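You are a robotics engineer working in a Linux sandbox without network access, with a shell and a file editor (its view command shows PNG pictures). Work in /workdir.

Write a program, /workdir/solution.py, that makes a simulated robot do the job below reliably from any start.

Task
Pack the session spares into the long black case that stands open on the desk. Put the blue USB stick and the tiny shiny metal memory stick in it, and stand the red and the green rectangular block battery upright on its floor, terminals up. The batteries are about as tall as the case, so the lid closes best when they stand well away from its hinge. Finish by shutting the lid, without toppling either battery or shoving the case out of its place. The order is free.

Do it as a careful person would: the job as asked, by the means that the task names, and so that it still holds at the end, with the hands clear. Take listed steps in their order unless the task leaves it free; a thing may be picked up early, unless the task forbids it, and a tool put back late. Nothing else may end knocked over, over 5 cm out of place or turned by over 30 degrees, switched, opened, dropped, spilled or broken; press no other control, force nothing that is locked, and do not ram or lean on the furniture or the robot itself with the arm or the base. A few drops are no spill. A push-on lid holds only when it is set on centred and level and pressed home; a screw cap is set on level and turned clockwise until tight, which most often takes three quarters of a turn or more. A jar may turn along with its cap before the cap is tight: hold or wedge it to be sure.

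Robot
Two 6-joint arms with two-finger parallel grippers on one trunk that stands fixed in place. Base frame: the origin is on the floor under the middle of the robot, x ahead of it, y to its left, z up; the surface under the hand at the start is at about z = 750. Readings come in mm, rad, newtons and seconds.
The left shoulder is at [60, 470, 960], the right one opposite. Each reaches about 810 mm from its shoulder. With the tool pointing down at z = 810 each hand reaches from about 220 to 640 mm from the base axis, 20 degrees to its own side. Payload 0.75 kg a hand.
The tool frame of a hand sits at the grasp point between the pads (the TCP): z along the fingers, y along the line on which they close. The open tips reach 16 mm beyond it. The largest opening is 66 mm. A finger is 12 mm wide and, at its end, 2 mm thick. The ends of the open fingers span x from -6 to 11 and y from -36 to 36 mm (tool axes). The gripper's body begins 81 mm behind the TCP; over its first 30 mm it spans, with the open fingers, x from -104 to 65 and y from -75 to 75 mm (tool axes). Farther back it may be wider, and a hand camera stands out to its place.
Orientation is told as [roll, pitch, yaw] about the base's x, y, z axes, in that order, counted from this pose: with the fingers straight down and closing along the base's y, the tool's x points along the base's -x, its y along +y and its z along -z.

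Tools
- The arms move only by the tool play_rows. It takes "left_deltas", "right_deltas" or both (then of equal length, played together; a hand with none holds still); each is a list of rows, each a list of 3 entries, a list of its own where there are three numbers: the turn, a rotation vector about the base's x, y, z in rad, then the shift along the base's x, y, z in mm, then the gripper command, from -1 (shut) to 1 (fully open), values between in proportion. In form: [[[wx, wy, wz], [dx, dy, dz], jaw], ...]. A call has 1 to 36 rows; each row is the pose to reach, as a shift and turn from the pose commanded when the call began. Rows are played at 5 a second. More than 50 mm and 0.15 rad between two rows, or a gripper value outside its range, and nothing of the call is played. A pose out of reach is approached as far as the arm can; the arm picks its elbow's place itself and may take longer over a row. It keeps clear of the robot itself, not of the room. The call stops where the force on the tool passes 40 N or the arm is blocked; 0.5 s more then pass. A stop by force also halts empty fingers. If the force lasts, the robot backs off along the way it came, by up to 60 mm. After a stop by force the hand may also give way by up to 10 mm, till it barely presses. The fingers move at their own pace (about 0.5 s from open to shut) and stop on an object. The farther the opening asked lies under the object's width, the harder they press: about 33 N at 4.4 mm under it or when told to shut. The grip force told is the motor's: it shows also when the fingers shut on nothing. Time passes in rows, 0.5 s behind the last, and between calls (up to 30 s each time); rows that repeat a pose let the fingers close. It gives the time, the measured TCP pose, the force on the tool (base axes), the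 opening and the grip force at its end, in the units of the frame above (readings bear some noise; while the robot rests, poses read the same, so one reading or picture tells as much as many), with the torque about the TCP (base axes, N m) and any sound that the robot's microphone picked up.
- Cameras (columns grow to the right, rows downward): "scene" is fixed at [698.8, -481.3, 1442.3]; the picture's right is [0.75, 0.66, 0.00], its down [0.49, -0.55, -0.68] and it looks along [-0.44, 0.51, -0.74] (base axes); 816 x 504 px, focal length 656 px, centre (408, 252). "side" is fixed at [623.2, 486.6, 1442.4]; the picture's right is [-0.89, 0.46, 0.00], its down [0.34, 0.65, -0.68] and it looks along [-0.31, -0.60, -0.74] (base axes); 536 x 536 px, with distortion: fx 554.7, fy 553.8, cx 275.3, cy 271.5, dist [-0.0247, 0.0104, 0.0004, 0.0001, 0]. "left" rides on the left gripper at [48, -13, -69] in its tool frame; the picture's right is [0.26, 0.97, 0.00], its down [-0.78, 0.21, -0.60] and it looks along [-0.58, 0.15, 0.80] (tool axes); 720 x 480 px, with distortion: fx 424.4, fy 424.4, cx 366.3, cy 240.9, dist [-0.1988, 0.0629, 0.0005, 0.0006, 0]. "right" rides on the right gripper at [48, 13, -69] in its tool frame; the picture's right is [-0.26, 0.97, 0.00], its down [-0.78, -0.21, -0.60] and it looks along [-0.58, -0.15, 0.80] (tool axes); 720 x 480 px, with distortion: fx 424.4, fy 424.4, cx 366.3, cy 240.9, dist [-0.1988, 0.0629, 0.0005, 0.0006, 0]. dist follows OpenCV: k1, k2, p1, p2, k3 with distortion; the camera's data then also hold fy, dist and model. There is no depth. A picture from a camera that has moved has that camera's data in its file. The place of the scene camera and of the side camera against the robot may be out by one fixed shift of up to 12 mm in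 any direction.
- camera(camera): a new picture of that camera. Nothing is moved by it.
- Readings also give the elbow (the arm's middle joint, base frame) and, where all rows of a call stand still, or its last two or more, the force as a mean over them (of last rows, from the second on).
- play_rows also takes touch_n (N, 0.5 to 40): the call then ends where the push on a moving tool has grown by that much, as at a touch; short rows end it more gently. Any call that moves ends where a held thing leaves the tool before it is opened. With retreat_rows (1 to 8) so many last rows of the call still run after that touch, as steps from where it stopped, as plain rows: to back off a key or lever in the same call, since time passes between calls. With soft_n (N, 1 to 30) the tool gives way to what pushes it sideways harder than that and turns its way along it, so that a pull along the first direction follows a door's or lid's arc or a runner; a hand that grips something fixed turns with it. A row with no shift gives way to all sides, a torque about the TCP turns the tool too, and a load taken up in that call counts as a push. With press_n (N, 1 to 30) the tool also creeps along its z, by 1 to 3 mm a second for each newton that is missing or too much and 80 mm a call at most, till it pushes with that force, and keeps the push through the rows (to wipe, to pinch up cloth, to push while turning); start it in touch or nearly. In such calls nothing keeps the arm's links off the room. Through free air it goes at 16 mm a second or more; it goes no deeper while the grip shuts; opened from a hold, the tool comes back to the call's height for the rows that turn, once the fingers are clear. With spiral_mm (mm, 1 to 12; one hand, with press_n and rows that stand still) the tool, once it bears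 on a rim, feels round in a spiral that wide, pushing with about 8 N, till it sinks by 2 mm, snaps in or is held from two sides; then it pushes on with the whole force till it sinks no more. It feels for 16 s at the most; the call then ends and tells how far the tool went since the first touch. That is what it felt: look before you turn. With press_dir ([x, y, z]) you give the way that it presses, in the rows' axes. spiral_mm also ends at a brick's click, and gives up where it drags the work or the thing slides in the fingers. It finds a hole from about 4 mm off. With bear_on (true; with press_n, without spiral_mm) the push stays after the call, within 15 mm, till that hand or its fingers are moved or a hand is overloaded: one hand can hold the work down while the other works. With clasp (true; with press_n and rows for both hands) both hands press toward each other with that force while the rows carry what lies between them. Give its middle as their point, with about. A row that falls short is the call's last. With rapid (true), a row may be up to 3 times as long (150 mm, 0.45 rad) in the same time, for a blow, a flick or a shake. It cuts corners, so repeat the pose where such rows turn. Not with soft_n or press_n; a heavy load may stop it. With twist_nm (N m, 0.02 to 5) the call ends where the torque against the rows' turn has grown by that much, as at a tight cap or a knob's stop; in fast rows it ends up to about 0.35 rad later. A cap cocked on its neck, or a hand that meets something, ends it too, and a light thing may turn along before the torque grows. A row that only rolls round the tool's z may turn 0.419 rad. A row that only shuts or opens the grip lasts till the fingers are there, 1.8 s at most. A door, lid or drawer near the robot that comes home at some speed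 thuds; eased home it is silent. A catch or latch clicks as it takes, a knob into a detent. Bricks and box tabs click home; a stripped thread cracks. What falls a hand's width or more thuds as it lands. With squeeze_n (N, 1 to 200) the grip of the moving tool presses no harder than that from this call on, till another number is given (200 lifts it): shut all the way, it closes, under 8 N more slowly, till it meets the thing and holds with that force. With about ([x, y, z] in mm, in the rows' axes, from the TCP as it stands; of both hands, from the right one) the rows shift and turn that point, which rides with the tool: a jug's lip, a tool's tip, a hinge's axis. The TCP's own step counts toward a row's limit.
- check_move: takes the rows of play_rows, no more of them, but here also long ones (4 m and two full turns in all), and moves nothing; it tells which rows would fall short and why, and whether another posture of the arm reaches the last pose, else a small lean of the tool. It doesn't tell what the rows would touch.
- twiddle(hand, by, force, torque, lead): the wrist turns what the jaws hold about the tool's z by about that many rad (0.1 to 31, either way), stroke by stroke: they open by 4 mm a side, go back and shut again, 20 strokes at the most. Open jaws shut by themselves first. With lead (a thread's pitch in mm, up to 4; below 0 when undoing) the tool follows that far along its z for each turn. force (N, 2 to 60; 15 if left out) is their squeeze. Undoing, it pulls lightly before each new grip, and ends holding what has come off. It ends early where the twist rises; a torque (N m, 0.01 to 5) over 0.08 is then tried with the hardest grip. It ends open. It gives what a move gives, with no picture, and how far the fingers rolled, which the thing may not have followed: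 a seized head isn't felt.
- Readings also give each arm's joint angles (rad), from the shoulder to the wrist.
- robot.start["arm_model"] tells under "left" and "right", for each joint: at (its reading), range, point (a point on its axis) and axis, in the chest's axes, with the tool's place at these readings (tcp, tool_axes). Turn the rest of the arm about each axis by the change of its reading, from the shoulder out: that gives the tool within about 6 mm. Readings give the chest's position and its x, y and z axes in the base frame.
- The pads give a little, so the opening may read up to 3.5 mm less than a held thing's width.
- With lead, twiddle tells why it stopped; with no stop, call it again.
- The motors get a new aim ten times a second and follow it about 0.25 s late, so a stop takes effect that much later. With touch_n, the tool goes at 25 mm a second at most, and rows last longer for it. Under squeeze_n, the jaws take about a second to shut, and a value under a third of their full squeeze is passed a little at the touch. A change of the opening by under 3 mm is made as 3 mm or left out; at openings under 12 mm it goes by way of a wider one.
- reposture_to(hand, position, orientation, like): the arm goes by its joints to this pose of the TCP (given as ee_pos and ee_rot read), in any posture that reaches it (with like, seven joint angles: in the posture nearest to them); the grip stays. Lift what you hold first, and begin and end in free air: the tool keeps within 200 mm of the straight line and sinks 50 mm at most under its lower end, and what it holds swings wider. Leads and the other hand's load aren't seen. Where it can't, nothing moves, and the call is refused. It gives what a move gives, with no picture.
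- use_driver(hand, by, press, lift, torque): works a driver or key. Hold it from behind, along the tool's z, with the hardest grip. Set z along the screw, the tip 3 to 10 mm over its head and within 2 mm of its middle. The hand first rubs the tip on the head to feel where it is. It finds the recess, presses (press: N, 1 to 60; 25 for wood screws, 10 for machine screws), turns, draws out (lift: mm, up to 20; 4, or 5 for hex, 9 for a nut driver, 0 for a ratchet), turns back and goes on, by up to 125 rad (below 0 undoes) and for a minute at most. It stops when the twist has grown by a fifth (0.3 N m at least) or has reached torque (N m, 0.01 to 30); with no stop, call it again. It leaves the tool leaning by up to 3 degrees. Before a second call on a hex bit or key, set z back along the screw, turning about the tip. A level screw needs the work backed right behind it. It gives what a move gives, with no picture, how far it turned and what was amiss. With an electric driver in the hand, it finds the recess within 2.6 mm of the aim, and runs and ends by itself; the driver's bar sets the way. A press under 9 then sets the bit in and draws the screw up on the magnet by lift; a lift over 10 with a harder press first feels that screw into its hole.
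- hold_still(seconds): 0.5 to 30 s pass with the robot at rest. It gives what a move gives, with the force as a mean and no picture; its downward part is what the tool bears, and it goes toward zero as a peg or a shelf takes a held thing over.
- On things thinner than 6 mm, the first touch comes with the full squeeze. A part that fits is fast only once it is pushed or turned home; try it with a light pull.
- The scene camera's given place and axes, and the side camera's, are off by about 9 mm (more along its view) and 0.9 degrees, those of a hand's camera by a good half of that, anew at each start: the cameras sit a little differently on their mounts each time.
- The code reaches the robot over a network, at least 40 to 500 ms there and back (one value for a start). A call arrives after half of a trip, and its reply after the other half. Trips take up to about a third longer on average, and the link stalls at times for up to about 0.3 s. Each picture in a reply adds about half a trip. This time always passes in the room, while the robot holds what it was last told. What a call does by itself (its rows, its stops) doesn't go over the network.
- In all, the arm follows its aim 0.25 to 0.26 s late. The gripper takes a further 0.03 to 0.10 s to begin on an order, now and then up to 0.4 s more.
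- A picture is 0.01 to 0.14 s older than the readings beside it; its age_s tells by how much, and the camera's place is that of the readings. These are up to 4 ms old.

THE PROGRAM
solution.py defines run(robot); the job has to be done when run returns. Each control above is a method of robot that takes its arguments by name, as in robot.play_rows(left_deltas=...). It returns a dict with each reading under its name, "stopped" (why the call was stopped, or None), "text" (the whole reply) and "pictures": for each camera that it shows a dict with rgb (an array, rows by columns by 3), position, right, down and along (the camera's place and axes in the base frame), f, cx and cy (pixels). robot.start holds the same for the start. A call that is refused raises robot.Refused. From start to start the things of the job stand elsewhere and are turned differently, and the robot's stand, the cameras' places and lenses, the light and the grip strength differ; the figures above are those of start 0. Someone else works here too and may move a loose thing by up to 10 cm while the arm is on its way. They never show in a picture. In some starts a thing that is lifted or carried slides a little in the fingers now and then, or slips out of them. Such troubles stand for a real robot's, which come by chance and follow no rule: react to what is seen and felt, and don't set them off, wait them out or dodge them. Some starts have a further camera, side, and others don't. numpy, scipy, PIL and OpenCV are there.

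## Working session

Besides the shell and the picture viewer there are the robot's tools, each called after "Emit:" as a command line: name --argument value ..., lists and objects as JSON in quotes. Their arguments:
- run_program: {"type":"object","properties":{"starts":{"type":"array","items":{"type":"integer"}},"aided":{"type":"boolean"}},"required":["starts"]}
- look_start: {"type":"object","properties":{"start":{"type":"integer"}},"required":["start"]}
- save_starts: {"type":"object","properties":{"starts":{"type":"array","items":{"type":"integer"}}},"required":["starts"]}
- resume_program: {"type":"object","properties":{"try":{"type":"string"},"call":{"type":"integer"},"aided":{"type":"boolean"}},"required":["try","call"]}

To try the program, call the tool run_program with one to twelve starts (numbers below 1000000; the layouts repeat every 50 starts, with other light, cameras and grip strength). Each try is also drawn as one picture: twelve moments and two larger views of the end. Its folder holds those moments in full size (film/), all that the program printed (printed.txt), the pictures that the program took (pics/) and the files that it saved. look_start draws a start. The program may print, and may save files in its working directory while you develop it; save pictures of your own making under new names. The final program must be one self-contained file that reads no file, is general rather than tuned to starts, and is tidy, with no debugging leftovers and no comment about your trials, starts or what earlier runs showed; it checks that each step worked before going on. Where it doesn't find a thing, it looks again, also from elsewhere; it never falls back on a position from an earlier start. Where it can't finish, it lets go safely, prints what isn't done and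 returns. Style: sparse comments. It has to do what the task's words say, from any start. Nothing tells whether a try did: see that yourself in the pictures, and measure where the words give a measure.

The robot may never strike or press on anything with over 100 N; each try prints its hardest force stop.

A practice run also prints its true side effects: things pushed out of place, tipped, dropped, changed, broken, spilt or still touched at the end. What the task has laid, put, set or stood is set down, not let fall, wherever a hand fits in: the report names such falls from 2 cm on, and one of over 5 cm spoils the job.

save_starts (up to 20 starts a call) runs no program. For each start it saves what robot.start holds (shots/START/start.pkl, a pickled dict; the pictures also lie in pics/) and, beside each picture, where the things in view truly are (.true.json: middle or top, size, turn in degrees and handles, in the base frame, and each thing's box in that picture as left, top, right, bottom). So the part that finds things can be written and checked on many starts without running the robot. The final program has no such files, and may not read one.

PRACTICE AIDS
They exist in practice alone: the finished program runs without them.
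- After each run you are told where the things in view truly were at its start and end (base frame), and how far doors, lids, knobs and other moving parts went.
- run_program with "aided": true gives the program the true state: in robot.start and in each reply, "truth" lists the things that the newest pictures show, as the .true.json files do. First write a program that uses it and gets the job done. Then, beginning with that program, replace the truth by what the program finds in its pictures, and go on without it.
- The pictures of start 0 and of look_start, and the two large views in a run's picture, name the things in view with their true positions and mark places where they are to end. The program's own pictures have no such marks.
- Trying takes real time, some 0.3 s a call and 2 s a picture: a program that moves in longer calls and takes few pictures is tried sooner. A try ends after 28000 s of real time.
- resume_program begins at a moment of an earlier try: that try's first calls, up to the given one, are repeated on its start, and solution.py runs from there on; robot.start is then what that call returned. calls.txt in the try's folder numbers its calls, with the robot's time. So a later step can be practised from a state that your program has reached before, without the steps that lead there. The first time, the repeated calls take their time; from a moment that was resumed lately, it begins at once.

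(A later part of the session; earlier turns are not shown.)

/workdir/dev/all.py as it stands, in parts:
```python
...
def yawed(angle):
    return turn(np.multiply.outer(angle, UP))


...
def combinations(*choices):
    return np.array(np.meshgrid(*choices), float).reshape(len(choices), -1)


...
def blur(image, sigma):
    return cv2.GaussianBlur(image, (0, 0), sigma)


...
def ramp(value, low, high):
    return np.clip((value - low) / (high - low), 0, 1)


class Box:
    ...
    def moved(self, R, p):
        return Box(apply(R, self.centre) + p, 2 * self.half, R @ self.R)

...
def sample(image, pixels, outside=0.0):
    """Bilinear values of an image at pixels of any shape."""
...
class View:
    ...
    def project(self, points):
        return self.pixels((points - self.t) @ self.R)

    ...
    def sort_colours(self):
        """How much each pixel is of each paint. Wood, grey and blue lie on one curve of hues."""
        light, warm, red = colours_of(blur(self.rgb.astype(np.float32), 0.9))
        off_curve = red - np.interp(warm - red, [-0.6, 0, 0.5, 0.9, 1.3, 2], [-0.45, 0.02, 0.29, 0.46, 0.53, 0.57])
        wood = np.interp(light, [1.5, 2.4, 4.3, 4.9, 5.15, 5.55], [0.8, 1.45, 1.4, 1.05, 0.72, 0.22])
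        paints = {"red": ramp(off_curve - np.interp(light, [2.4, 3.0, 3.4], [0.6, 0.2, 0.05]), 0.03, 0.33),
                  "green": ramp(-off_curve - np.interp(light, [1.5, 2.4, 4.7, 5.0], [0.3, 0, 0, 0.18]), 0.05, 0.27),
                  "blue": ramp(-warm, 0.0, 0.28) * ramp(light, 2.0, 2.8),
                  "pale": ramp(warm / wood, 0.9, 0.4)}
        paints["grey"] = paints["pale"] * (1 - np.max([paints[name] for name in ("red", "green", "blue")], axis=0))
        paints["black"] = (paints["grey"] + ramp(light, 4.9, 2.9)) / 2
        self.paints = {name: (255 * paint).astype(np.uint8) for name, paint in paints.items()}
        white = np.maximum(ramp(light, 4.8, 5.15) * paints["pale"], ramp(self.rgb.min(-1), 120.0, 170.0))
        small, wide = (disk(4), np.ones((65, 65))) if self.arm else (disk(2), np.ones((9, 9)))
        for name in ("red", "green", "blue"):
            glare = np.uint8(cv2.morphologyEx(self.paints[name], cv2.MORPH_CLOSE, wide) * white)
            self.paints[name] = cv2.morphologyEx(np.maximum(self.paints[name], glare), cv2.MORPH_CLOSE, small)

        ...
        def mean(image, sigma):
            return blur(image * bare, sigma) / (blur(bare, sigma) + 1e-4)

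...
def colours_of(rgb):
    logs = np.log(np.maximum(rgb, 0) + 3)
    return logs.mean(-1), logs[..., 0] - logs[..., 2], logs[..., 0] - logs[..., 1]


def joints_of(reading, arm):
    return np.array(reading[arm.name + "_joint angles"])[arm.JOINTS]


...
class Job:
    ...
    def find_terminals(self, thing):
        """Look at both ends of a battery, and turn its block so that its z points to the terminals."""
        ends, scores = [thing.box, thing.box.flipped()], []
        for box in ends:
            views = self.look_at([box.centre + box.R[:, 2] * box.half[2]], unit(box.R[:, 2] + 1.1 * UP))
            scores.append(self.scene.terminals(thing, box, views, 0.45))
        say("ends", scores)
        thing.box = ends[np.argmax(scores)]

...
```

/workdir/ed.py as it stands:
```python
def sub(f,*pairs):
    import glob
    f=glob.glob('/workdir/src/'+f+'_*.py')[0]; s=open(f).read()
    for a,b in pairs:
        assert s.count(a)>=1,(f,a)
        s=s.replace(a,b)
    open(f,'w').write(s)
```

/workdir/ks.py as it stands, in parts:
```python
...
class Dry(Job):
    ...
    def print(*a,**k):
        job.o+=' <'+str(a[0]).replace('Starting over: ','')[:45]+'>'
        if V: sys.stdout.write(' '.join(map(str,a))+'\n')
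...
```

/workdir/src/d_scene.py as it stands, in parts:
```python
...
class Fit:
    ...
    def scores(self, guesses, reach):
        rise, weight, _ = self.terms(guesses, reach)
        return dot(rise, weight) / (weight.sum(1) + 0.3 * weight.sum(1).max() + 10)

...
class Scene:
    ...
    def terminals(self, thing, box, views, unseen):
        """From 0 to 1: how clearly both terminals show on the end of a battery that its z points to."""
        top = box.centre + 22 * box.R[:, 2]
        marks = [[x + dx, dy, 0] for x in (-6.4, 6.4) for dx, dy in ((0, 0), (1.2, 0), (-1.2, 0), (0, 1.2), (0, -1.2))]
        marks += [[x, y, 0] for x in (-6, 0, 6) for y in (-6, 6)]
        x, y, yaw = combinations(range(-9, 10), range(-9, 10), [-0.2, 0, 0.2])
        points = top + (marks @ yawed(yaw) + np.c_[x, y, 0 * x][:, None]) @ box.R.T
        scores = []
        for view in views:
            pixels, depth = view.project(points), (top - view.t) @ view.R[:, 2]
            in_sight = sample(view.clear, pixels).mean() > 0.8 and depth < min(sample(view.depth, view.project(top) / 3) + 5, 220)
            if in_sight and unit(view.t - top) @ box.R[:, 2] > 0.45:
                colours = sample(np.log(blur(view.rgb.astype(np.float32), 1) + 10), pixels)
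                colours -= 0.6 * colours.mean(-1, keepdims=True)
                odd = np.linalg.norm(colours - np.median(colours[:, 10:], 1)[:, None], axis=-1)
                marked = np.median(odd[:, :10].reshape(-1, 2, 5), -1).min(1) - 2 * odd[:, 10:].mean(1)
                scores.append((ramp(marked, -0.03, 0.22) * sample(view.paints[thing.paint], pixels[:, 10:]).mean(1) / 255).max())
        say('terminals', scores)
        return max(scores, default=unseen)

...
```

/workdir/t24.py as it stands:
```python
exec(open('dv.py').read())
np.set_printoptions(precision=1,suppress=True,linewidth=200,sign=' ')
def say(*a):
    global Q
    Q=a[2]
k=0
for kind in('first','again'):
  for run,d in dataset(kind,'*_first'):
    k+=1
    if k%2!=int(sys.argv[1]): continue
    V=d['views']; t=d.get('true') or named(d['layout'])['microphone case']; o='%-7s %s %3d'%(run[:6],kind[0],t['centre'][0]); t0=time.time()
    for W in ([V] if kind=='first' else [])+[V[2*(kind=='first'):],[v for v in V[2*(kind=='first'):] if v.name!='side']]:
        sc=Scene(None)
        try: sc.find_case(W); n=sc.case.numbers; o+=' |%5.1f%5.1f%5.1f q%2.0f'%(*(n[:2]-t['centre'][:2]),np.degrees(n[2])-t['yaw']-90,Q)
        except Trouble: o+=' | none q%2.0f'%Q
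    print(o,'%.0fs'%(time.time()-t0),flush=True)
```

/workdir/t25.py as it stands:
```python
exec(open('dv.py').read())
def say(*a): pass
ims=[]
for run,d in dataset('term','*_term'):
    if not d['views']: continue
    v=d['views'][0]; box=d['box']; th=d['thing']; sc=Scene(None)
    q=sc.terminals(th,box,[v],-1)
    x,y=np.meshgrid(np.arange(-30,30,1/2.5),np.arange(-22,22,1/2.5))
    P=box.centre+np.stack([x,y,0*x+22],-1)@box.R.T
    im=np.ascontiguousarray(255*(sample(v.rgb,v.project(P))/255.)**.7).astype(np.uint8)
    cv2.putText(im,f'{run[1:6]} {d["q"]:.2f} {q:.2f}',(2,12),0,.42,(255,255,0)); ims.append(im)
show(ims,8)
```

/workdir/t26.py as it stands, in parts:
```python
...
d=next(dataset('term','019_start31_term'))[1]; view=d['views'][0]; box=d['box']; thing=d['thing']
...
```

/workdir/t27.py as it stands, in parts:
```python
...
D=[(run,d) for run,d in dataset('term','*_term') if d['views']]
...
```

```bash
cd /workdir && cat > t28.py <<'E'
exec(open('t27.py').read().split('def score')[0])
def score(d,ry,k,L,h=22,box=None):
    view=d['views'][0]; box=box or d['box']; thing=d['thing']
    top = box.centre + h * box.R[:, 2]
    marks = [[x + dx, dy, 0] for x in (-6.4, 6.4) for dx, dy in ((0, 0), (1.2, 0), (-1.2, 0), (0, 1.2), (0, -1.2))]
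    marks += [[x, y, 0] for x in (-7,0,7) for y in (-ry, ry)]
    x, y, yaw = combinations(range(-9, 10), range(-9, 10), [-0.2, 0, 0.2])
    pixels=view.project(top + (marks @ yawed(yaw) + np.c_[x, y, 0 * x][:, None]) @ box.R.T)
    c=sample(np.log(blur(view.rgb.astype(np.float32), 1) + 3), pixels); c-=L*c.mean(-1,keepdims=True)
    odd = np.linalg.norm(c - np.median(c[:, 10:], 1)[:, None], axis=-1)
    m=np.median(odd[:, :10].reshape(-1, 2, 5), -1).min(1)-np.sort(odd[:,10:],1)[:,-k]
    return (m*sample(view.paints[thing.paint], pixels[:, 10:]).mean(1) / 255).max()
for ry,k,L,h in product((6,),(1,2),(1,.85),(22,24)):
    s=np.array([score(d,ry,k,L,h) for _,d in D]); pos=np.array([s[i] for i in range(len(D)) if i not in neg|skip])
    extra=[score(D[28][1],ry,k,L,h,box=D[28][1]['box'].moved(np.eye(3),np.array([a,b,0]))) for a in (-15,0,15,30) for b in (-9,9)]
    print(ry,k,L,h,'neg',s[sorted(neg)],round(max(extra),2),'pos',np.sort(pos)[:8],np.median(pos).round(2),[int(i) for i in np.argsort(s) if i not in neg|skip][:3])
E
python t28.py
```

```text
6 1 1 22 neg [0.09 0.06 0.   0.04] 0.04 pos [0.1  0.12 0.27 0.31 0.33 0.35 0.36 0.36] 0.45 [20, 6, 27]
6 1 1 24 neg [0.07 0.07 0.   0.02] 0.04 pos [0.09 0.16 0.27 0.32 0.33 0.36 0.36 0.36] 0.45 [20, 6, 27]
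6 1 0.85 22 neg [ 0.    0.06 -0.    0.02] 0.02 pos [0.06 0.11 0.12 0.19 0.28 0.28 0.32 0.32] 0.43 [6, 20, 27]
6 1 0.85 24 neg [ 0.    0.08 -0.    0.03] 0.02 pos [0.07 0.1  0.11 0.2  0.28 0.29 0.32 0.32] 0.41 [6, 20, 27]
6 2 1 22 neg [0.11 0.06 0.03 0.11] 0.12 pos [0.13 0.32 0.34 0.35 0.37 0.37 0.38 0.4 ] 0.51 [20, 27, 11]
6 2 1 24 neg [0.09 0.07 0.03 0.13] 0.12 pos [0.12 0.32 0.35 0.35 0.37 0.37 0.38 0.39] 0.49 [20, 27, 22]
6 2 0.85 22 neg [0.06 0.07 0.03 0.1 ] 0.1 pos [0.14 0.26 0.29 0.32 0.33 0.34 0.36 0.39] 0.46 [20, 11, 27]
6 2 0.85 24 neg [0.06 0.08 0.03 0.08] 0.1 pos [0.15 0.26 0.28 0.33 0.34 0.35 0.38 0.38] 0.46 [20, 11, 27]
```

```bash
cd /workdir && python - <<'E'
from ed import sub
sub('b',("""        \"\"\"How much each pixel is of each paint. Wood, grey and blue lie on one curve of hues.\"\"\"
        light, warm, red = colours_of(blur(self.rgb.astype(np.float32), 0.9))
        off_curve = red - np.interp(warm - red, [-0.6, 0, 0.5, 0.9, 1.3, 2], [-0.45, 0.02, 0.29, 0.46, 0.53, 0.57])
""","""        \"\"\"How much each pixel is of each paint.\"\"\"
        light, warm, red = colours_of(blur(self.rgb.astype(np.float32), 0.9))
        tint = tint_of(warm, red)
"""),("off_curve","tint"),
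("""def joints_of(""","""def tint_of(warm, red):
    \"\"\"Wood, grey and blue lie on one curve of hues: how far off it a hue lies toward red, or below 0 toward green.\"\"\"
    return red - np.interp(warm - red, [-0.6, 0, 0.5, 0.9, 1.3, 2], [-0.45, 0.02, 0.29, 0.46, 0.53, 0.57])


def joints_of("""))
s=open('src/d_scene.py').read()
a=s.index("                colours = sample(np.log(blur"); b=s.index("        say('terminals'")
s=s[:a]+"""                tints = tint_of(*colours_of(sample(blur(view.rgb.astype(np.float32), 0.9), pixels))[1:])
                tints *= 1 if thing.paint == "red" else -1
                metal, around = np.median(tints[:, :10].reshape(-1, 2, 5), -1).max(1), np.sort(tints[:, 10:], 1)
                marked = ramp((around[:, 1] - metal) / (np.abs(around[:, 3]) + 0.15), 0, 0.7)
                scores.append((marked * sample(view.paints[thing.paint], pixels[:, 10:]).mean(1) / 255).max())
"""+s[b:]
s=s.replace("for x in (-6, 0, 6) for y in (-6, 6)]","for x in (-7, 0, 7) for y in (-6, 6)]")
open('src/d_scene.py','w').write(s)
sub('f',("self.scene.terminals(thing, box, views, 0.45)","self.scene.terminals(thing, box, views, 0.12)"))
E
python t25.py; grep -n "terminals" src/*.py
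```

```text
src/d_scene.py:235:        bonus = 0.3 * self.terminals(thing, box, views, 0) if inside and height > 40 else 0
src/d_scene.py:265:    def terminals(self, thing, box, views, unseen):
src/d_scene.py:266:        """From 0 to 1: how clearly both terminals show on the end of a battery that its z points to."""
src/d_scene.py:282:        say('terminals', scores)
src/e_plan.py:174:    # a toppled battery is taken from its terminals' end, so that it can be stood up
src/f_job.py:86:    def find_terminals(self, thing):
src/f_job.py:87:        """Look at both ends of a battery, and turn its block so that its z points to the terminals."""
src/f_job.py:91:            scores.append(self.scene.terminals(thing, box, views, 0.12))
src/f_job.py:224:            self.find_terminals(thing)
src/f_job.py:238:        """Check that the batteries stand in the case with their terminals up."""
src/f_job.py:242:                thing.packed = any(self.scene.terminals(thing, thing.box, views, 0) > SURE for views in sides)
```

View /workdir/dev/m.png

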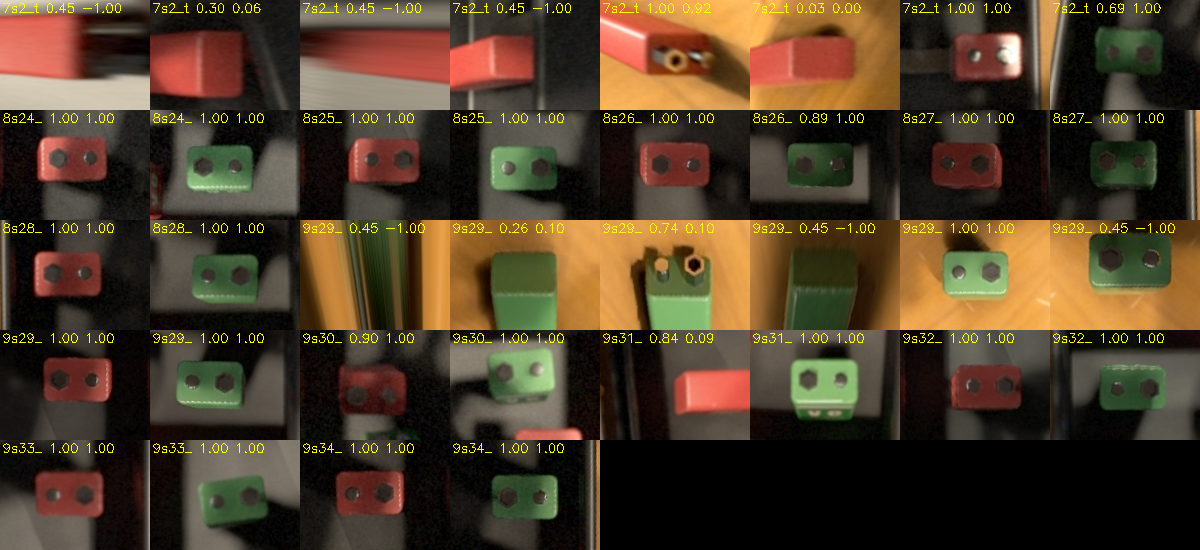

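```bash
cd /workdir && python - <<'E'
from ed import sub
s=open('src/d_scene.py').read()
a=s.index("                tints = tint_of("); b=s.index("                scores.append((marked")
s=s[:a]+"""                light, warm, red = colours_of(sample(blur(view.rgb.astype(np.float32), 0.9), pixels))
                tints = tint_of(warm, red) * (1 if thing.paint == "red" else -1)
                around, odd = np.sort(tints[:, 10:], 1), np.abs(light - np.median(light[:, 10:], 1)[:, None])
                paler = (around[:, 1] - tints[:, :10].reshape(-1, 2, 5).mean(-1).max(1)) / (np.abs(around[:, 3]) + 0.15)
                shining = odd[:, :10].reshape(-1, 2, 5).mean(-1).min(1) - 2 * odd[:, 10:].mean(1)
                marked = np.maximum(ramp(paler, 0, 0.7), 0.3 * ramp(shining, 0, 0.15))
"""+s[b:]
open('src/d_scene.py','w').write(s)
sub('f',("self.scene.terminals(thing, box, views, 0.12)","self.scene.terminals(thing, box, views, 0.15)"))
s=open('t25.py').read().replace("ims.append(im)","ims.append(im); print('%.2f'%q,end=' ')")
open('t25.py','w').write(s)
E
python t25.py; echo; (OMP_NUM_THREADS=1 python t24.py 0 > dev/k1.txt 2>&1 & OMP_NUM_THREADS=1 python t24.py 1 > dev/k2.txt 2>&1; wait); cat dev/k1.txt dev/k2.txt | sort -k2,2r -k3,3n | cut -c1-56 | paste - - | head -30
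```

```text
-1.00 0.09 -1.00 -1.00 0.90 0.15 0.95 1.00 0.96 1.00 1.00 1.00 1.00 1.00 1.00 1.00 1.00 1.00 -1.00 0.20 0.21 -1.00 1.00 -1.00 1.00 1.00 1.00 1.00 0.09 1.00 1.00 1.00 1.00 1.00 1.00 1.00 
09s31_  f 280 | -2.3 -3.3 -0.2 q19 | -2.5 -4.0 -0.5 q19 	19s31_  f 280 | -2.3 -3.3 -0.2 q19 | -2.5 -3.8 -0.5 q19 
09s36_  f 380 | -0.8  3.8  0.8 q14 | -0.8  4.5  0.8 q13 	12s4_f  f 380 | -3.0 -6.7 -1.0 q23 | -3.0 -6.7 -1.0 q20 
14s7_f  f 380 | -2.3  3.7  0.2 q18 | -2.3  3.0  0.5 q14 	15s15_  f 380 |  1.5 -1.5  0.0 q21 |  1.5 -1.5  0.0 q18 
15s16_  f 380 | -3.0  0.8  0.5 q14 | -3.0  2.2  0.2 q10 	15s5_f  f 380 |  3.0  0.0  0.2 q17 |  3.0  0.0  0.3 q16 
15s6_f  f 380 |  6.8 -3.0  0.0 q20 |  7.5 -5.3  0.0 q14 	15s8_f  f 380 |  0.7 -0.8  0.3 q16 |  0.7  0.0  0.2 q13 
15s9_f  f 380 |  4.5  4.5  0.5 q20 |  4.5  3.7  0.5 q18 	17s14_  f 380 |  4.5 -0.8  1.0 q16 |  4.5 -0.8  1.0 q13 
18s28_  f 380 |  0.8  3.7  0.3 q15 |  1.0  4.7  0.8 q10 	09s27_  f 430 | -1.7 -1.0  0.0 q21 | -1.7 -1.7  0.2 q20 
10s0_f  f 430 |  5.5 -2.2  0.0 q23 |  5.5 -2.3  0.0 q21 	14s3_f  f 430 | -7.0 -0.7  0.2 q22 | -7.0  0.0  0.0 q21 
15s11_  f 430 | -4.7 -2.2 -0.3 q20 | -4.7 -3.0 -0.3 q18 	15s13_  f 430 | -3.3 -1.5 -0.5 q21 | -3.3 -0.8 -0.7 q19 
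16s17_  f 430 |  5.5  1.5  0.2 q21 |  5.5  0.8  0.5 q20 	17s19_  f 430 |  1.2  4.5  0.3 q19 |  1.3  4.5  0.2 q17 
17s21_  f 430 | -0.2  1.2 -0.5 q20 | -0.2  0.5  0.0 q19 	17s22_  f 430 | -1.8 -1.8 -0.2 q19 | -1.7 -1.7 -0.3 q18 
17s2_f  f 430 |  1.7  3.2  0.6 q23 |  1.7  2.5  0.8 q22 	18s24_  f 430 | -4.8  2.2  0.0 q19 | -4.7  2.2 -0.2 q17 
18s25_  f 430 |  3.3  0.0  0.2 q21 |  3.3  0.0  0.2 q20 	18s26_  f 430 | -7.7 -5.5 -0.3 q23 | -7.7 -5.5 -0.3 q22 
18s27_  f 430 | -1.7 -1.0  0.2 q20 | -2.5 -1.0  1.3 q20 	19s29_  f 430 |  3.5 -2.2 -0.3 q20 |  3.3 -1.5 -0.5 q19 
19s34_  f 430 | -1.7  7.5  0.3 q22 | -1.7  7.5  0.5 q19 	09s38_  f 480 |  1.5 -5.2  0.0 q21 |  1.5 -5.2  0.0 q20 
12s12_  f 480 |  3.7  2.5  0.5 q21 |  3.0  2.5  0.5 q20 	12s1_f  f 480 | -3.0 -1.5  0.0 q23 | -3.0 -0.8  0.0 q23 
15s10_  f 480 | -3.7 -1.7 -0.3 q23 | -3.7 -1.7 -0.3 q23 	16s18_  f 480 |  0.8  4.5  0.0 q21 |  0.8  4.5  0.0 q21 
16s23_  f 480 | -5.2  0.2  0.0 q24 | -5.2  0.3 -0.0 q23 	17s20_  f 480 | -1.5 -0.8 -0.5 q23 | -1.5 -0.8 -0.5 q23 
19s30_  f 480 | -0.7 -4.0 -0.3 q20 | -0.7 -4.0 -0.3 q19 	19s32_  f 480 | -1.5  0.0 -0.3 q23 | -1.5  0.0 -0.3 q23 
19s33_  f 480 | -3.7 -2.3 -0.2 q19 | -3.7 -2.3 -0.2 q18 	19s31_  a 258 |-51.0 11.5 -1.1 q 6 |-53.2 -1.0 -0.6 q10 
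19s31_  a 259 | -2.5 -5.0  0.2 q10 |-52.7  5.8 -0.4 q10 	19s31_  a 259 |-46.8  1.1  5.1 q 8 |-49.0 37.7 -0.6 q 9 
19s31_  a 267 | -2.2 -5.0  0.4 q10 |-51.0 -8.7 -3.3 q 7 	19s31_  a 280 | -2.5 -4.0 -0.5 q19 | -2.5 -4.0 -0.5 q15 
19s31_  a 280 | -2.5 -4.0 -0.5 q19 | -2.5 -4.0 -0.5 q15 	18s28_  a 380 |  0.0  3.7  0.5 q11 |  0.0  3.7  0.5 q11 
18s24_  a 430 | -4.0  2.2  0.0 q17 | -4.0  2.2  0.0 q19 	18s25_  a 430 |  3.3  0.6  0.3 q19 |  3.5  0.0  0.2 q18 
18s26_  a 430 | -7.7 -5.5 -0.3 q22 | -7.8 -5.5 -0.3 q21 	19s29_  a 430 |  3.5 -0.8 -0.5 q17 |  3.2 -0.8 -0.7 q18 
19s32_  a 480 | -1.5  0.0  0.3 q20 | -1.5  0.0  0.3 q20 	
```

```bash
cd /workdir && sh mk.sh && wc -l solution.py src/* && cat mk.sh devwrap.py
```

```text
  1653 solution.py
   194 src/a_geom.py
   358 src/b_view.py
   137 src/c_rig.py
   343 src/d_scene.py
   245 src/e_plan.py
   323 src/f_job.py
  3253 total
cd /workdir; cat src/[a-y]_*.py devwrap.py > solution.py; python -c "import ast;ast.parse(open('solution.py').read())"


import pickle,traceback,time as _time
np.set_printoptions(precision=1,suppress=True,linewidth=200)
OUT=open('out.txt','w')
def _f(x):
    if isinstance(x,(tuple,list)): return '('+' '.join(map(_f,x))+')'
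    return '%.2f'%x if isinstance(x,(float,np.floating)) else str(x)
def say(*a): print('%3d %3.0fs'%(LOGGED.n,LOGGED.t),*map(_f,a),file=OUT,flush=True)
def _pack(r):
    r=dict(r)
    if r.get('pictures'): r['pictures']={c:dict(p,rgb=cv2.imencode('.png',np.asarray(p['rgb'],np.uint8))[1]) for c,p in r['pictures'].items()}
    return r
class Logged:
    def __init__(s,robot):
        s._r=robot; s.start=robot.start; s.Refused=robot.Refused; s._f=open('log2.pkl','wb'); s.n=0; s.t=0; s.truth=robot.start.get('truth'); s.known={}
        pickle.dump(('start',{},_pack(robot.start)),s._f)
    def __getattr__(s,name):
        def call(**kw):
            r=getattr(s._r,name)(**kw); s.n+=1; s.t=r.get('t',s.t); s.truth=r.get('truth',s.truth)
            pickle.dump((name,kw,_pack(r)),s._f); s._f.flush()
            if r.get('stopped') or r.get('heard'): say('  !!',r.get('stopped'),r.get('heard'))
            if r.get('truth') and name!='camera': s.report(r)
            return r
        return call
    def report(s,r):
        job=globals().get('JOB')
        if not job or not job.scene.case: return
        for t in s.truth:
            if t['name']=='microphone case': s.case=np.r_[t['centre'][:2],0],yawed(np.radians(t['yaw']+90))
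        if not hasattr(s,'case'): return
        g=job.grasp; keep=job.rig.reading; job.rig.reading=r
        est=job.scene.case.local(g.load.moved(*job.rig.pose(g.arm)).centre) if g else None
        job.rig.reading=keep
        for t in s.truth:
            if t['name'] in('block battery','usb stick','memory stick'):
                c=(np.array(t['centre'])-s.case[0])@s.case[1]; key=(t['name'],*t['centre'],t['yaw'],t['tilt'])
                if key not in s.known:
                    s.known[key]=1; say('     T',t['name'][:5],c,t['yaw'],t['tilt'],'true-est',c-est if g else '')
            if t['name']=='microphone case' or 'lid' in t['name']:
                key=(t['name'],t['now']) if 'now' in t else (*t['centre'],t['yaw'])
                if key not in s.known: s.known[key]=1; say('     T',key)
_init=Job.__init__
def _ini(self,robot):
    global JOB
    _init(self,robot); JOB=self
Job.__init__=_ini
_run=run
def run(robot):
    global LOGGED
    LOGGED=Logged(robot)
    try: _run(LOGGED)
    except Exception: say(traceback.format_exc()); print('CRASH')
```

Emit:
run_program --starts '[31,35,36,37,38,39]' --aided true

```text
start 31: the program ran to its end; ended at 318 s after 128 calls; force stops 0; side effects: none; picture: runs/020_start31/film.png
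truly, at the start (base frame, mm): usb stick middle [380.0, -82.0, 754.0], turned 178.0 degrees; microphone case inside top [280.0, 50.0, 755.0], turned -90.0 degrees; memory stick middle [334.0, -219.0, 752.0], turned -40.0 degrees; block battery middle [279.0, 204.0, 774.0], turned -72.0 degrees; block battery middle [449.0, 219.0, 774.0], turned -133.0 degrees; microphone case lid middle [355.0, 50.0, 848.0], turned to 115.0 degrees (shut 0.0, open 115.0); microphone case middle [280.0, 50.0, 776.0], turned -90.0 degrees; percussion shaker middle [515.0, 235.0, 805.0], turned -90.0 degrees; touch stylus middle [490.0, 100.0, 754.0], turned -85.0 degrees; yellow patch lead middle [580.0, -114.0, 769.0]; red patch lead middle [588.0, -37.0, 769.0]; cassette middle [505.0, 340.0, 755.0], turned -96.0 degrees; screen cleaning pad middle [585.0, 120.0, 764.0], turned -98.0 degrees; green patch lead middle [599.0, -216.0, 771.0]; rechargeable battery middle [600.0, 289.0, 761.0], turned 0.0 degrees
truly, at the end (base frame, mm): microphone case lid middle [281.0, 47.0, 806.0], turned to 1.1 degrees (shut 0.0, open 115.0); microfibre cloth middle [371.0, -499.0, 753.0], its own corners [[205.0, -329.0, 753.0], [203.0, -653.0, 754.0], [526.0, -661.0, 753.0], [528.0, -338.0, 755.0]], 100% lying open; cassette middle [505.0, 340.0, 755.0], turned -96.0 degrees; percussion shaker middle [515.0, 235.0, 805.0], turned -90.0 degrees; cassette middle [520.0, 470.0, 755.0], turned -86.0 degrees; mug middle [525.0, 620.0, 797.0], turned 50.0 degrees; rechargeable battery middle [600.0, 351.0, 761.0], turned 0.0 degrees; tape stop key middle [622.0, 426.0, 795.0], slid to -0.0 (shut 0.0, open 4.0); rechargeable battery middle [600.0, 319.0, 761.0], turned 0.0 degrees; battery tray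 middle [600.0, 320.0, 758.0], turned -90.0 degrees; tape play key middle [622.0, 470.0, 795.0], slid to -0.0 (shut 0.0, open 4.0); headphone lead middle [624.0, -302.0, 786.0]; rechargeable battery middle [600.0, 289.0, 761.0], turned 0.0 degrees; headphones middle [640.0, -500.0, 787.0], turned -90.0 degrees; tape rewind key middle [622.0, 514.0, 795.0], slid to -0.0 (shut 0.0, open 4.0); green patch lead middle [599.0, -216.0, 771.0]
truly, parts that move: microphone case lid turns from 0 (shut) to 115 (open) degrees: 115 at the start, 1 to 115 on the way, 1.1 at the end; headphone level knob turns from 0 (shut) to 270 (open) degrees: 0 at the start, 0 to 0 on the way, 0 at the end; tape stop key slides from 0 (shut) to 4 (open) mm: -0 at the start, -0 to -0 on the way, -0 at the end; tape play key slides from 0 (shut) to 4 (open) mm: -0 at the start, -0 to -0 on the way, -0 at the end; tape rewind key slides from 0 (shut) to 4 (open) mm: -0 at the start, -0 to -0 on the way, -0 at the end

start 35: the program ran to its end; ended at 273 s after 118 calls; force stops 0; side effects: none; picture: runs/020_start35/film.png
truly, at the start (base frame, mm): usb stick middle [496.0, -198.0, 754.0], turned -66.0 degrees; microphone case inside top [480.0, 0.0, 755.0], turned -90.0 degrees; memory stick middle [519.0, -327.0, 752.0], turned -123.0 degrees; block battery middle [496.0, 160.0, 774.0], turned -87.0 degrees; block battery middle [566.0, 149.0, 774.0], turned 45.0 degrees; microphone case lid middle [555.0, 0.0, 848.0], turned to 115.0 degrees (shut 0.0, open 115.0); microphone case middle [480.0, 0.0, 776.0], turned -90.0 degrees; percussion shaker middle [715.0, 185.0, 805.0], turned -90.0 degrees; touch stylus middle [690.0, 49.0, 754.0], turned -85.0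 degrees
truly, at the end (base frame, mm): microphone case lid middle [478.0, 0.0, 806.0], turned to 1.3 degrees (shut 0.0, open 115.0); microfibre cloth middle [570.0, -549.0, 753.0], its own corners [[405.0, -380.0, 753.0], [403.0, -703.0, 754.0], [726.0, -711.0, 753.0], [728.0, -388.0, 755.0]], 100% lying open; cassette middle [705.0, 290.0, 755.0], turned -96.0 degrees
truly, parts that move: microphone case lid turns from 0 (shut) to 115 (open) degrees: 115 at the start, 1.2 to 115 on the way, 1.3 at the end

start 36: the program ran to its end; ended at 296 s after 132 calls; force stops 0; side effects: none; picture: runs/020_start36/film.png
truly, at the start (base frame, mm): usb stick middle [505.0, -171.0, 754.0], turned 101.0 degrees; microphone case inside top [380.0, 0.0, 755.0], turned -90.0 degrees; memory stick middle [476.0, -258.0, 752.0], turned -51.0 degrees; block battery middle [421.0, 157.0, 774.0], turned 61.0 degrees; block battery middle [502.0, 100.0, 774.0], turned 90.0 degrees; microphone case lid middle [455.0, 0.0, 848.0], turned to 115.0 degrees (shut 0.0, open 115.0); microphone case middle [380.0, 0.0, 776.0], turned -90.0 degrees; percussion shaker middle [615.0, 185.0, 805.0], turned -90.0 degrees; touch stylus middle [590.0, 49.0, 754.0], turned -85.0 degrees; yellow patch lead middle [680.0, -164.0, 769.0]; cassette middle [605.0, 290.0, 755.0], turned -96.0 degrees; red patch lead middle [688.0, -87.0, 769.0]
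truly, at the end (base frame, mm): microphone case lid middle [380.0, 1.0, 806.0], turned to 1.0 degrees (shut 0.0, open 115.0); microfibre cloth middle [470.0, -549.0, 753.0], its own corners [[305.0, -380.0, 753.0], [303.0, -703.0, 754.0], [626.0, -711.0, 753.0], [628.0, -388.0, 755.0]], 100% lying open; cassette middle [605.0, 290.0, 755.0], turned -96.0 degrees; cassette middle [620.0, 420.0, 755.0], turned -86.0 degrees; percussion shaker middle [615.0, 185.0, 805.0], turned -90.0 degrees; mug middle [625.0, 570.0, 797.0], turned 50.0 degrees; microphone case middle [382.0, 1.0, 776.0], turned -89.0 degrees; rechargeable battery middle [700.0, 300.0, 761.0], turned 0.0 degrees; tape play key middle [722.0, 420.0, 795.0], slid to -0.0 (shut 0.0, open 4.0); green patch lead middle [699.0, -266.0, 771.0]; rechargeable battery middle [700.0, 268.0, 761.0], turned 0.0 degrees; headphone lead middle [724.0, -352.0, 786.0]; tape rewind key middle [722.0, 464.0, 795.0], slid to -0.0 (shut 0.0, open 4.0); battery tray middle [700.0, 270.0, 758.0], turned -90.0 degrees
truly, parts that move: microphone case lid turns from 0 (shut) to 115 (open) degrees: 115 at the start, 1 to 115 on the way, 1 at the end; tape stop key slides from 0 (shut) to 4 (open) mm: -0 at the start, -0 to -0 on the way, -0 at the end; tape rewind key slides from 0 (shut) to 4 (open) mm: -0 at the start, -0 to -0 on the way, -0 at the end; tape play key slides from 0 (shut) to 4 (open) mm: -0 at the start, -0 to -0 on the way, -0 at the end

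start 37: the program ran to its end; ended at 321 s after 122 calls; force stops 0; side effects: none; picture: runs/020_start37/film.png
truly, at the start (base frame, mm): usb stick middle [458.0, -278.0, 754.0], turned -130.0 degrees; microphone case inside top [430.0, 0.0, 755.0], turned -90.0 degrees; memory stick middle [521.0, -255.0, 752.0], turned 76.0 degrees; block battery middle [383.0, 212.0, 774.0], turned -2.0 degrees; block battery middle [533.0, 222.0, 774.0], turned -132.0 degrees; microphone case lid middle [505.0, 0.0, 848.0], turned to 115.0 degrees (shut 0.0, open 115.0); microphone case middle [430.0, 0.0, 776.0], turned -90.0 degrees; percussion shaker middle [665.0, 185.0, 805.0], turned -90.0 degrees; touch stylus middle [640.0, 49.0, 754.0], turned -85.0 degrees; yellow patch lead middle [730.0, -164.0, 769.0]; red patch lead middle [738.0, -87.0, 769.0]; cassette middle [655.0, 290.0, 755.0], turned -96.0 degrees; green patch lead middle [749.0, -266.0, 771.0]
truly, at the end (base frame, mm): microphone case lid middle [428.0, -3.0, 806.0], turned to 1.1 degrees (shut 0.0, open 115.0); microfibre cloth middle [520.0, -549.0, 753.0], its own corners [[355.0, -380.0, 753.0], [353.0, -703.0, 754.0], [676.0, -711.0, 753.0], [678.0, -388.0, 755.0]], 100% lying open; cassette middle [655.0, 290.0, 755.0], turned -96.0 degrees; cassette middle [670.0, 420.0, 755.0], turned -86.0 degrees; percussion shaker middle [665.0, 185.0, 805.0], turned -90.0 degrees; mug middle [675.0, 570.0, 797.0], turned 50.0 degrees; microphone case middle [430.0, -3.0, 776.0], turned -90.0 degrees
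truly, parts that move: microphone case lid turns from 0 (shut) to 115 (open) degrees: 115 at the start, 1.1 to 115 on the way, 1.1 at the end

start 38: the program ran to its end; ended at 275 s after 120 calls; force stops 0; side effects: none; picture: runs/020_start38/film.png
truly, at the start (base frame, mm): usb stick middle [487.0, -222.0, 754.0], turned 146.0 degrees; microphone case inside top [480.0, 0.0, 755.0], turned -90.0 degrees; memory stick middle [602.0, -123.0, 752.0], turned -86.0 degrees; block battery middle [507.0, 238.0, 774.0], turned 151.0 degrees; block battery middle [551.0, 140.0, 774.0], turned 3.0 degrees; microphone case lid middle [555.0, 0.0, 848.0], turned to 115.0 degrees (shut 0.0, open 115.0); microphone case middle [480.0, 0.0, 776.0], turned -90.0 degrees; percussion shaker middle [715.0, 185.0, 805.0], turned -90.0 degrees; cassette middle [705.0, 290.0, 755.0], turned -96.0 degrees; touch stylus middle [690.0, 50.0, 754.0], turned -85.0 degrees
truly, at the end (base frame, mm): microphone case lid middle [478.0, -1.0, 806.0], turned to 1.3 degrees (shut 0.0, open 115.0); microfibre cloth middle [571.0, -549.0, 753.0], its own corners [[405.0, -379.0, 753.0], [403.0, -703.0, 754.0], [726.0, -711.0, 753.0], [728.0, -388.0, 755.0]], 100% lying open
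truly, parts that move: microphone case lid turns from 0 (shut) to 115 (open) degrees: 115 at the start, 1.2 to 115 on the way, 1.3 at the end

start 39: the program ran to its end; ended at 356 s after 157 calls; force stops 0; side effects: none; picture: runs/020_start39/film.png
truly, at the start (base frame, mm): usb stick middle [500.0, -316.0, 754.0], turned 60.0 degrees; microphone case inside top [430.0, 0.0, 755.0], turned -90.0 degrees; memory stick middle [456.0, -157.0, 752.0], turned -9.0 degrees; block battery middle [466.0, 160.0, 774.0], turned 61.0 degrees; block battery middle [488.0, 217.0, 774.0], turned -171.0 degrees; microphone case lid middle [505.0, 0.0, 848.0], turned to 115.0 degrees (shut 0.0, open 115.0); microphone case middle [430.0, 0.0, 776.0], turned -90.0 degrees; percussion shaker middle [665.0, 185.0, 805.0], turned -90.0 degrees; touch stylus middle [640.0, 49.0, 754.0], turned -85.0 degrees
truly, at the end (base frame, mm): microphone case lid middle [427.0, -2.0, 806.0], turned to 1.1 degrees (shut 0.0, open 115.0); microfibre cloth middle [520.0, -549.0, 753.0], its own corners [[355.0, -380.0, 753.0], [353.0, -703.0, 754.0], [676.0, -711.0, 753.0], [678.0, -388.0, 755.0]], 100% lying open; cassette middle [655.0, 290.0, 755.0], turned -96.0 degrees; cassette middle [670.0, 420.0, 755.0], turned -86.0 degrees; percussion shaker middle [665.0, 185.0, 805.0], turned -90.0 degrees; mug middle [675.0, 570.0, 797.0], turned 50.0 degrees; microphone case middle [429.0, -2.0, 776.0], turned -90.0 degrees
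truly, parts that move: microphone case lid turns from 0 (shut) to 115 (open) degrees: 115 at the start, 1 to 115 on the way, 1.1 at the end; tape stop key slides from 0 (shut) to 4 (open) mm: -0 at the start, -0 to -0 on the way, -0 at the end
Starting over: the green battery is not where it was
Starting over: the green battery is not where it was
```

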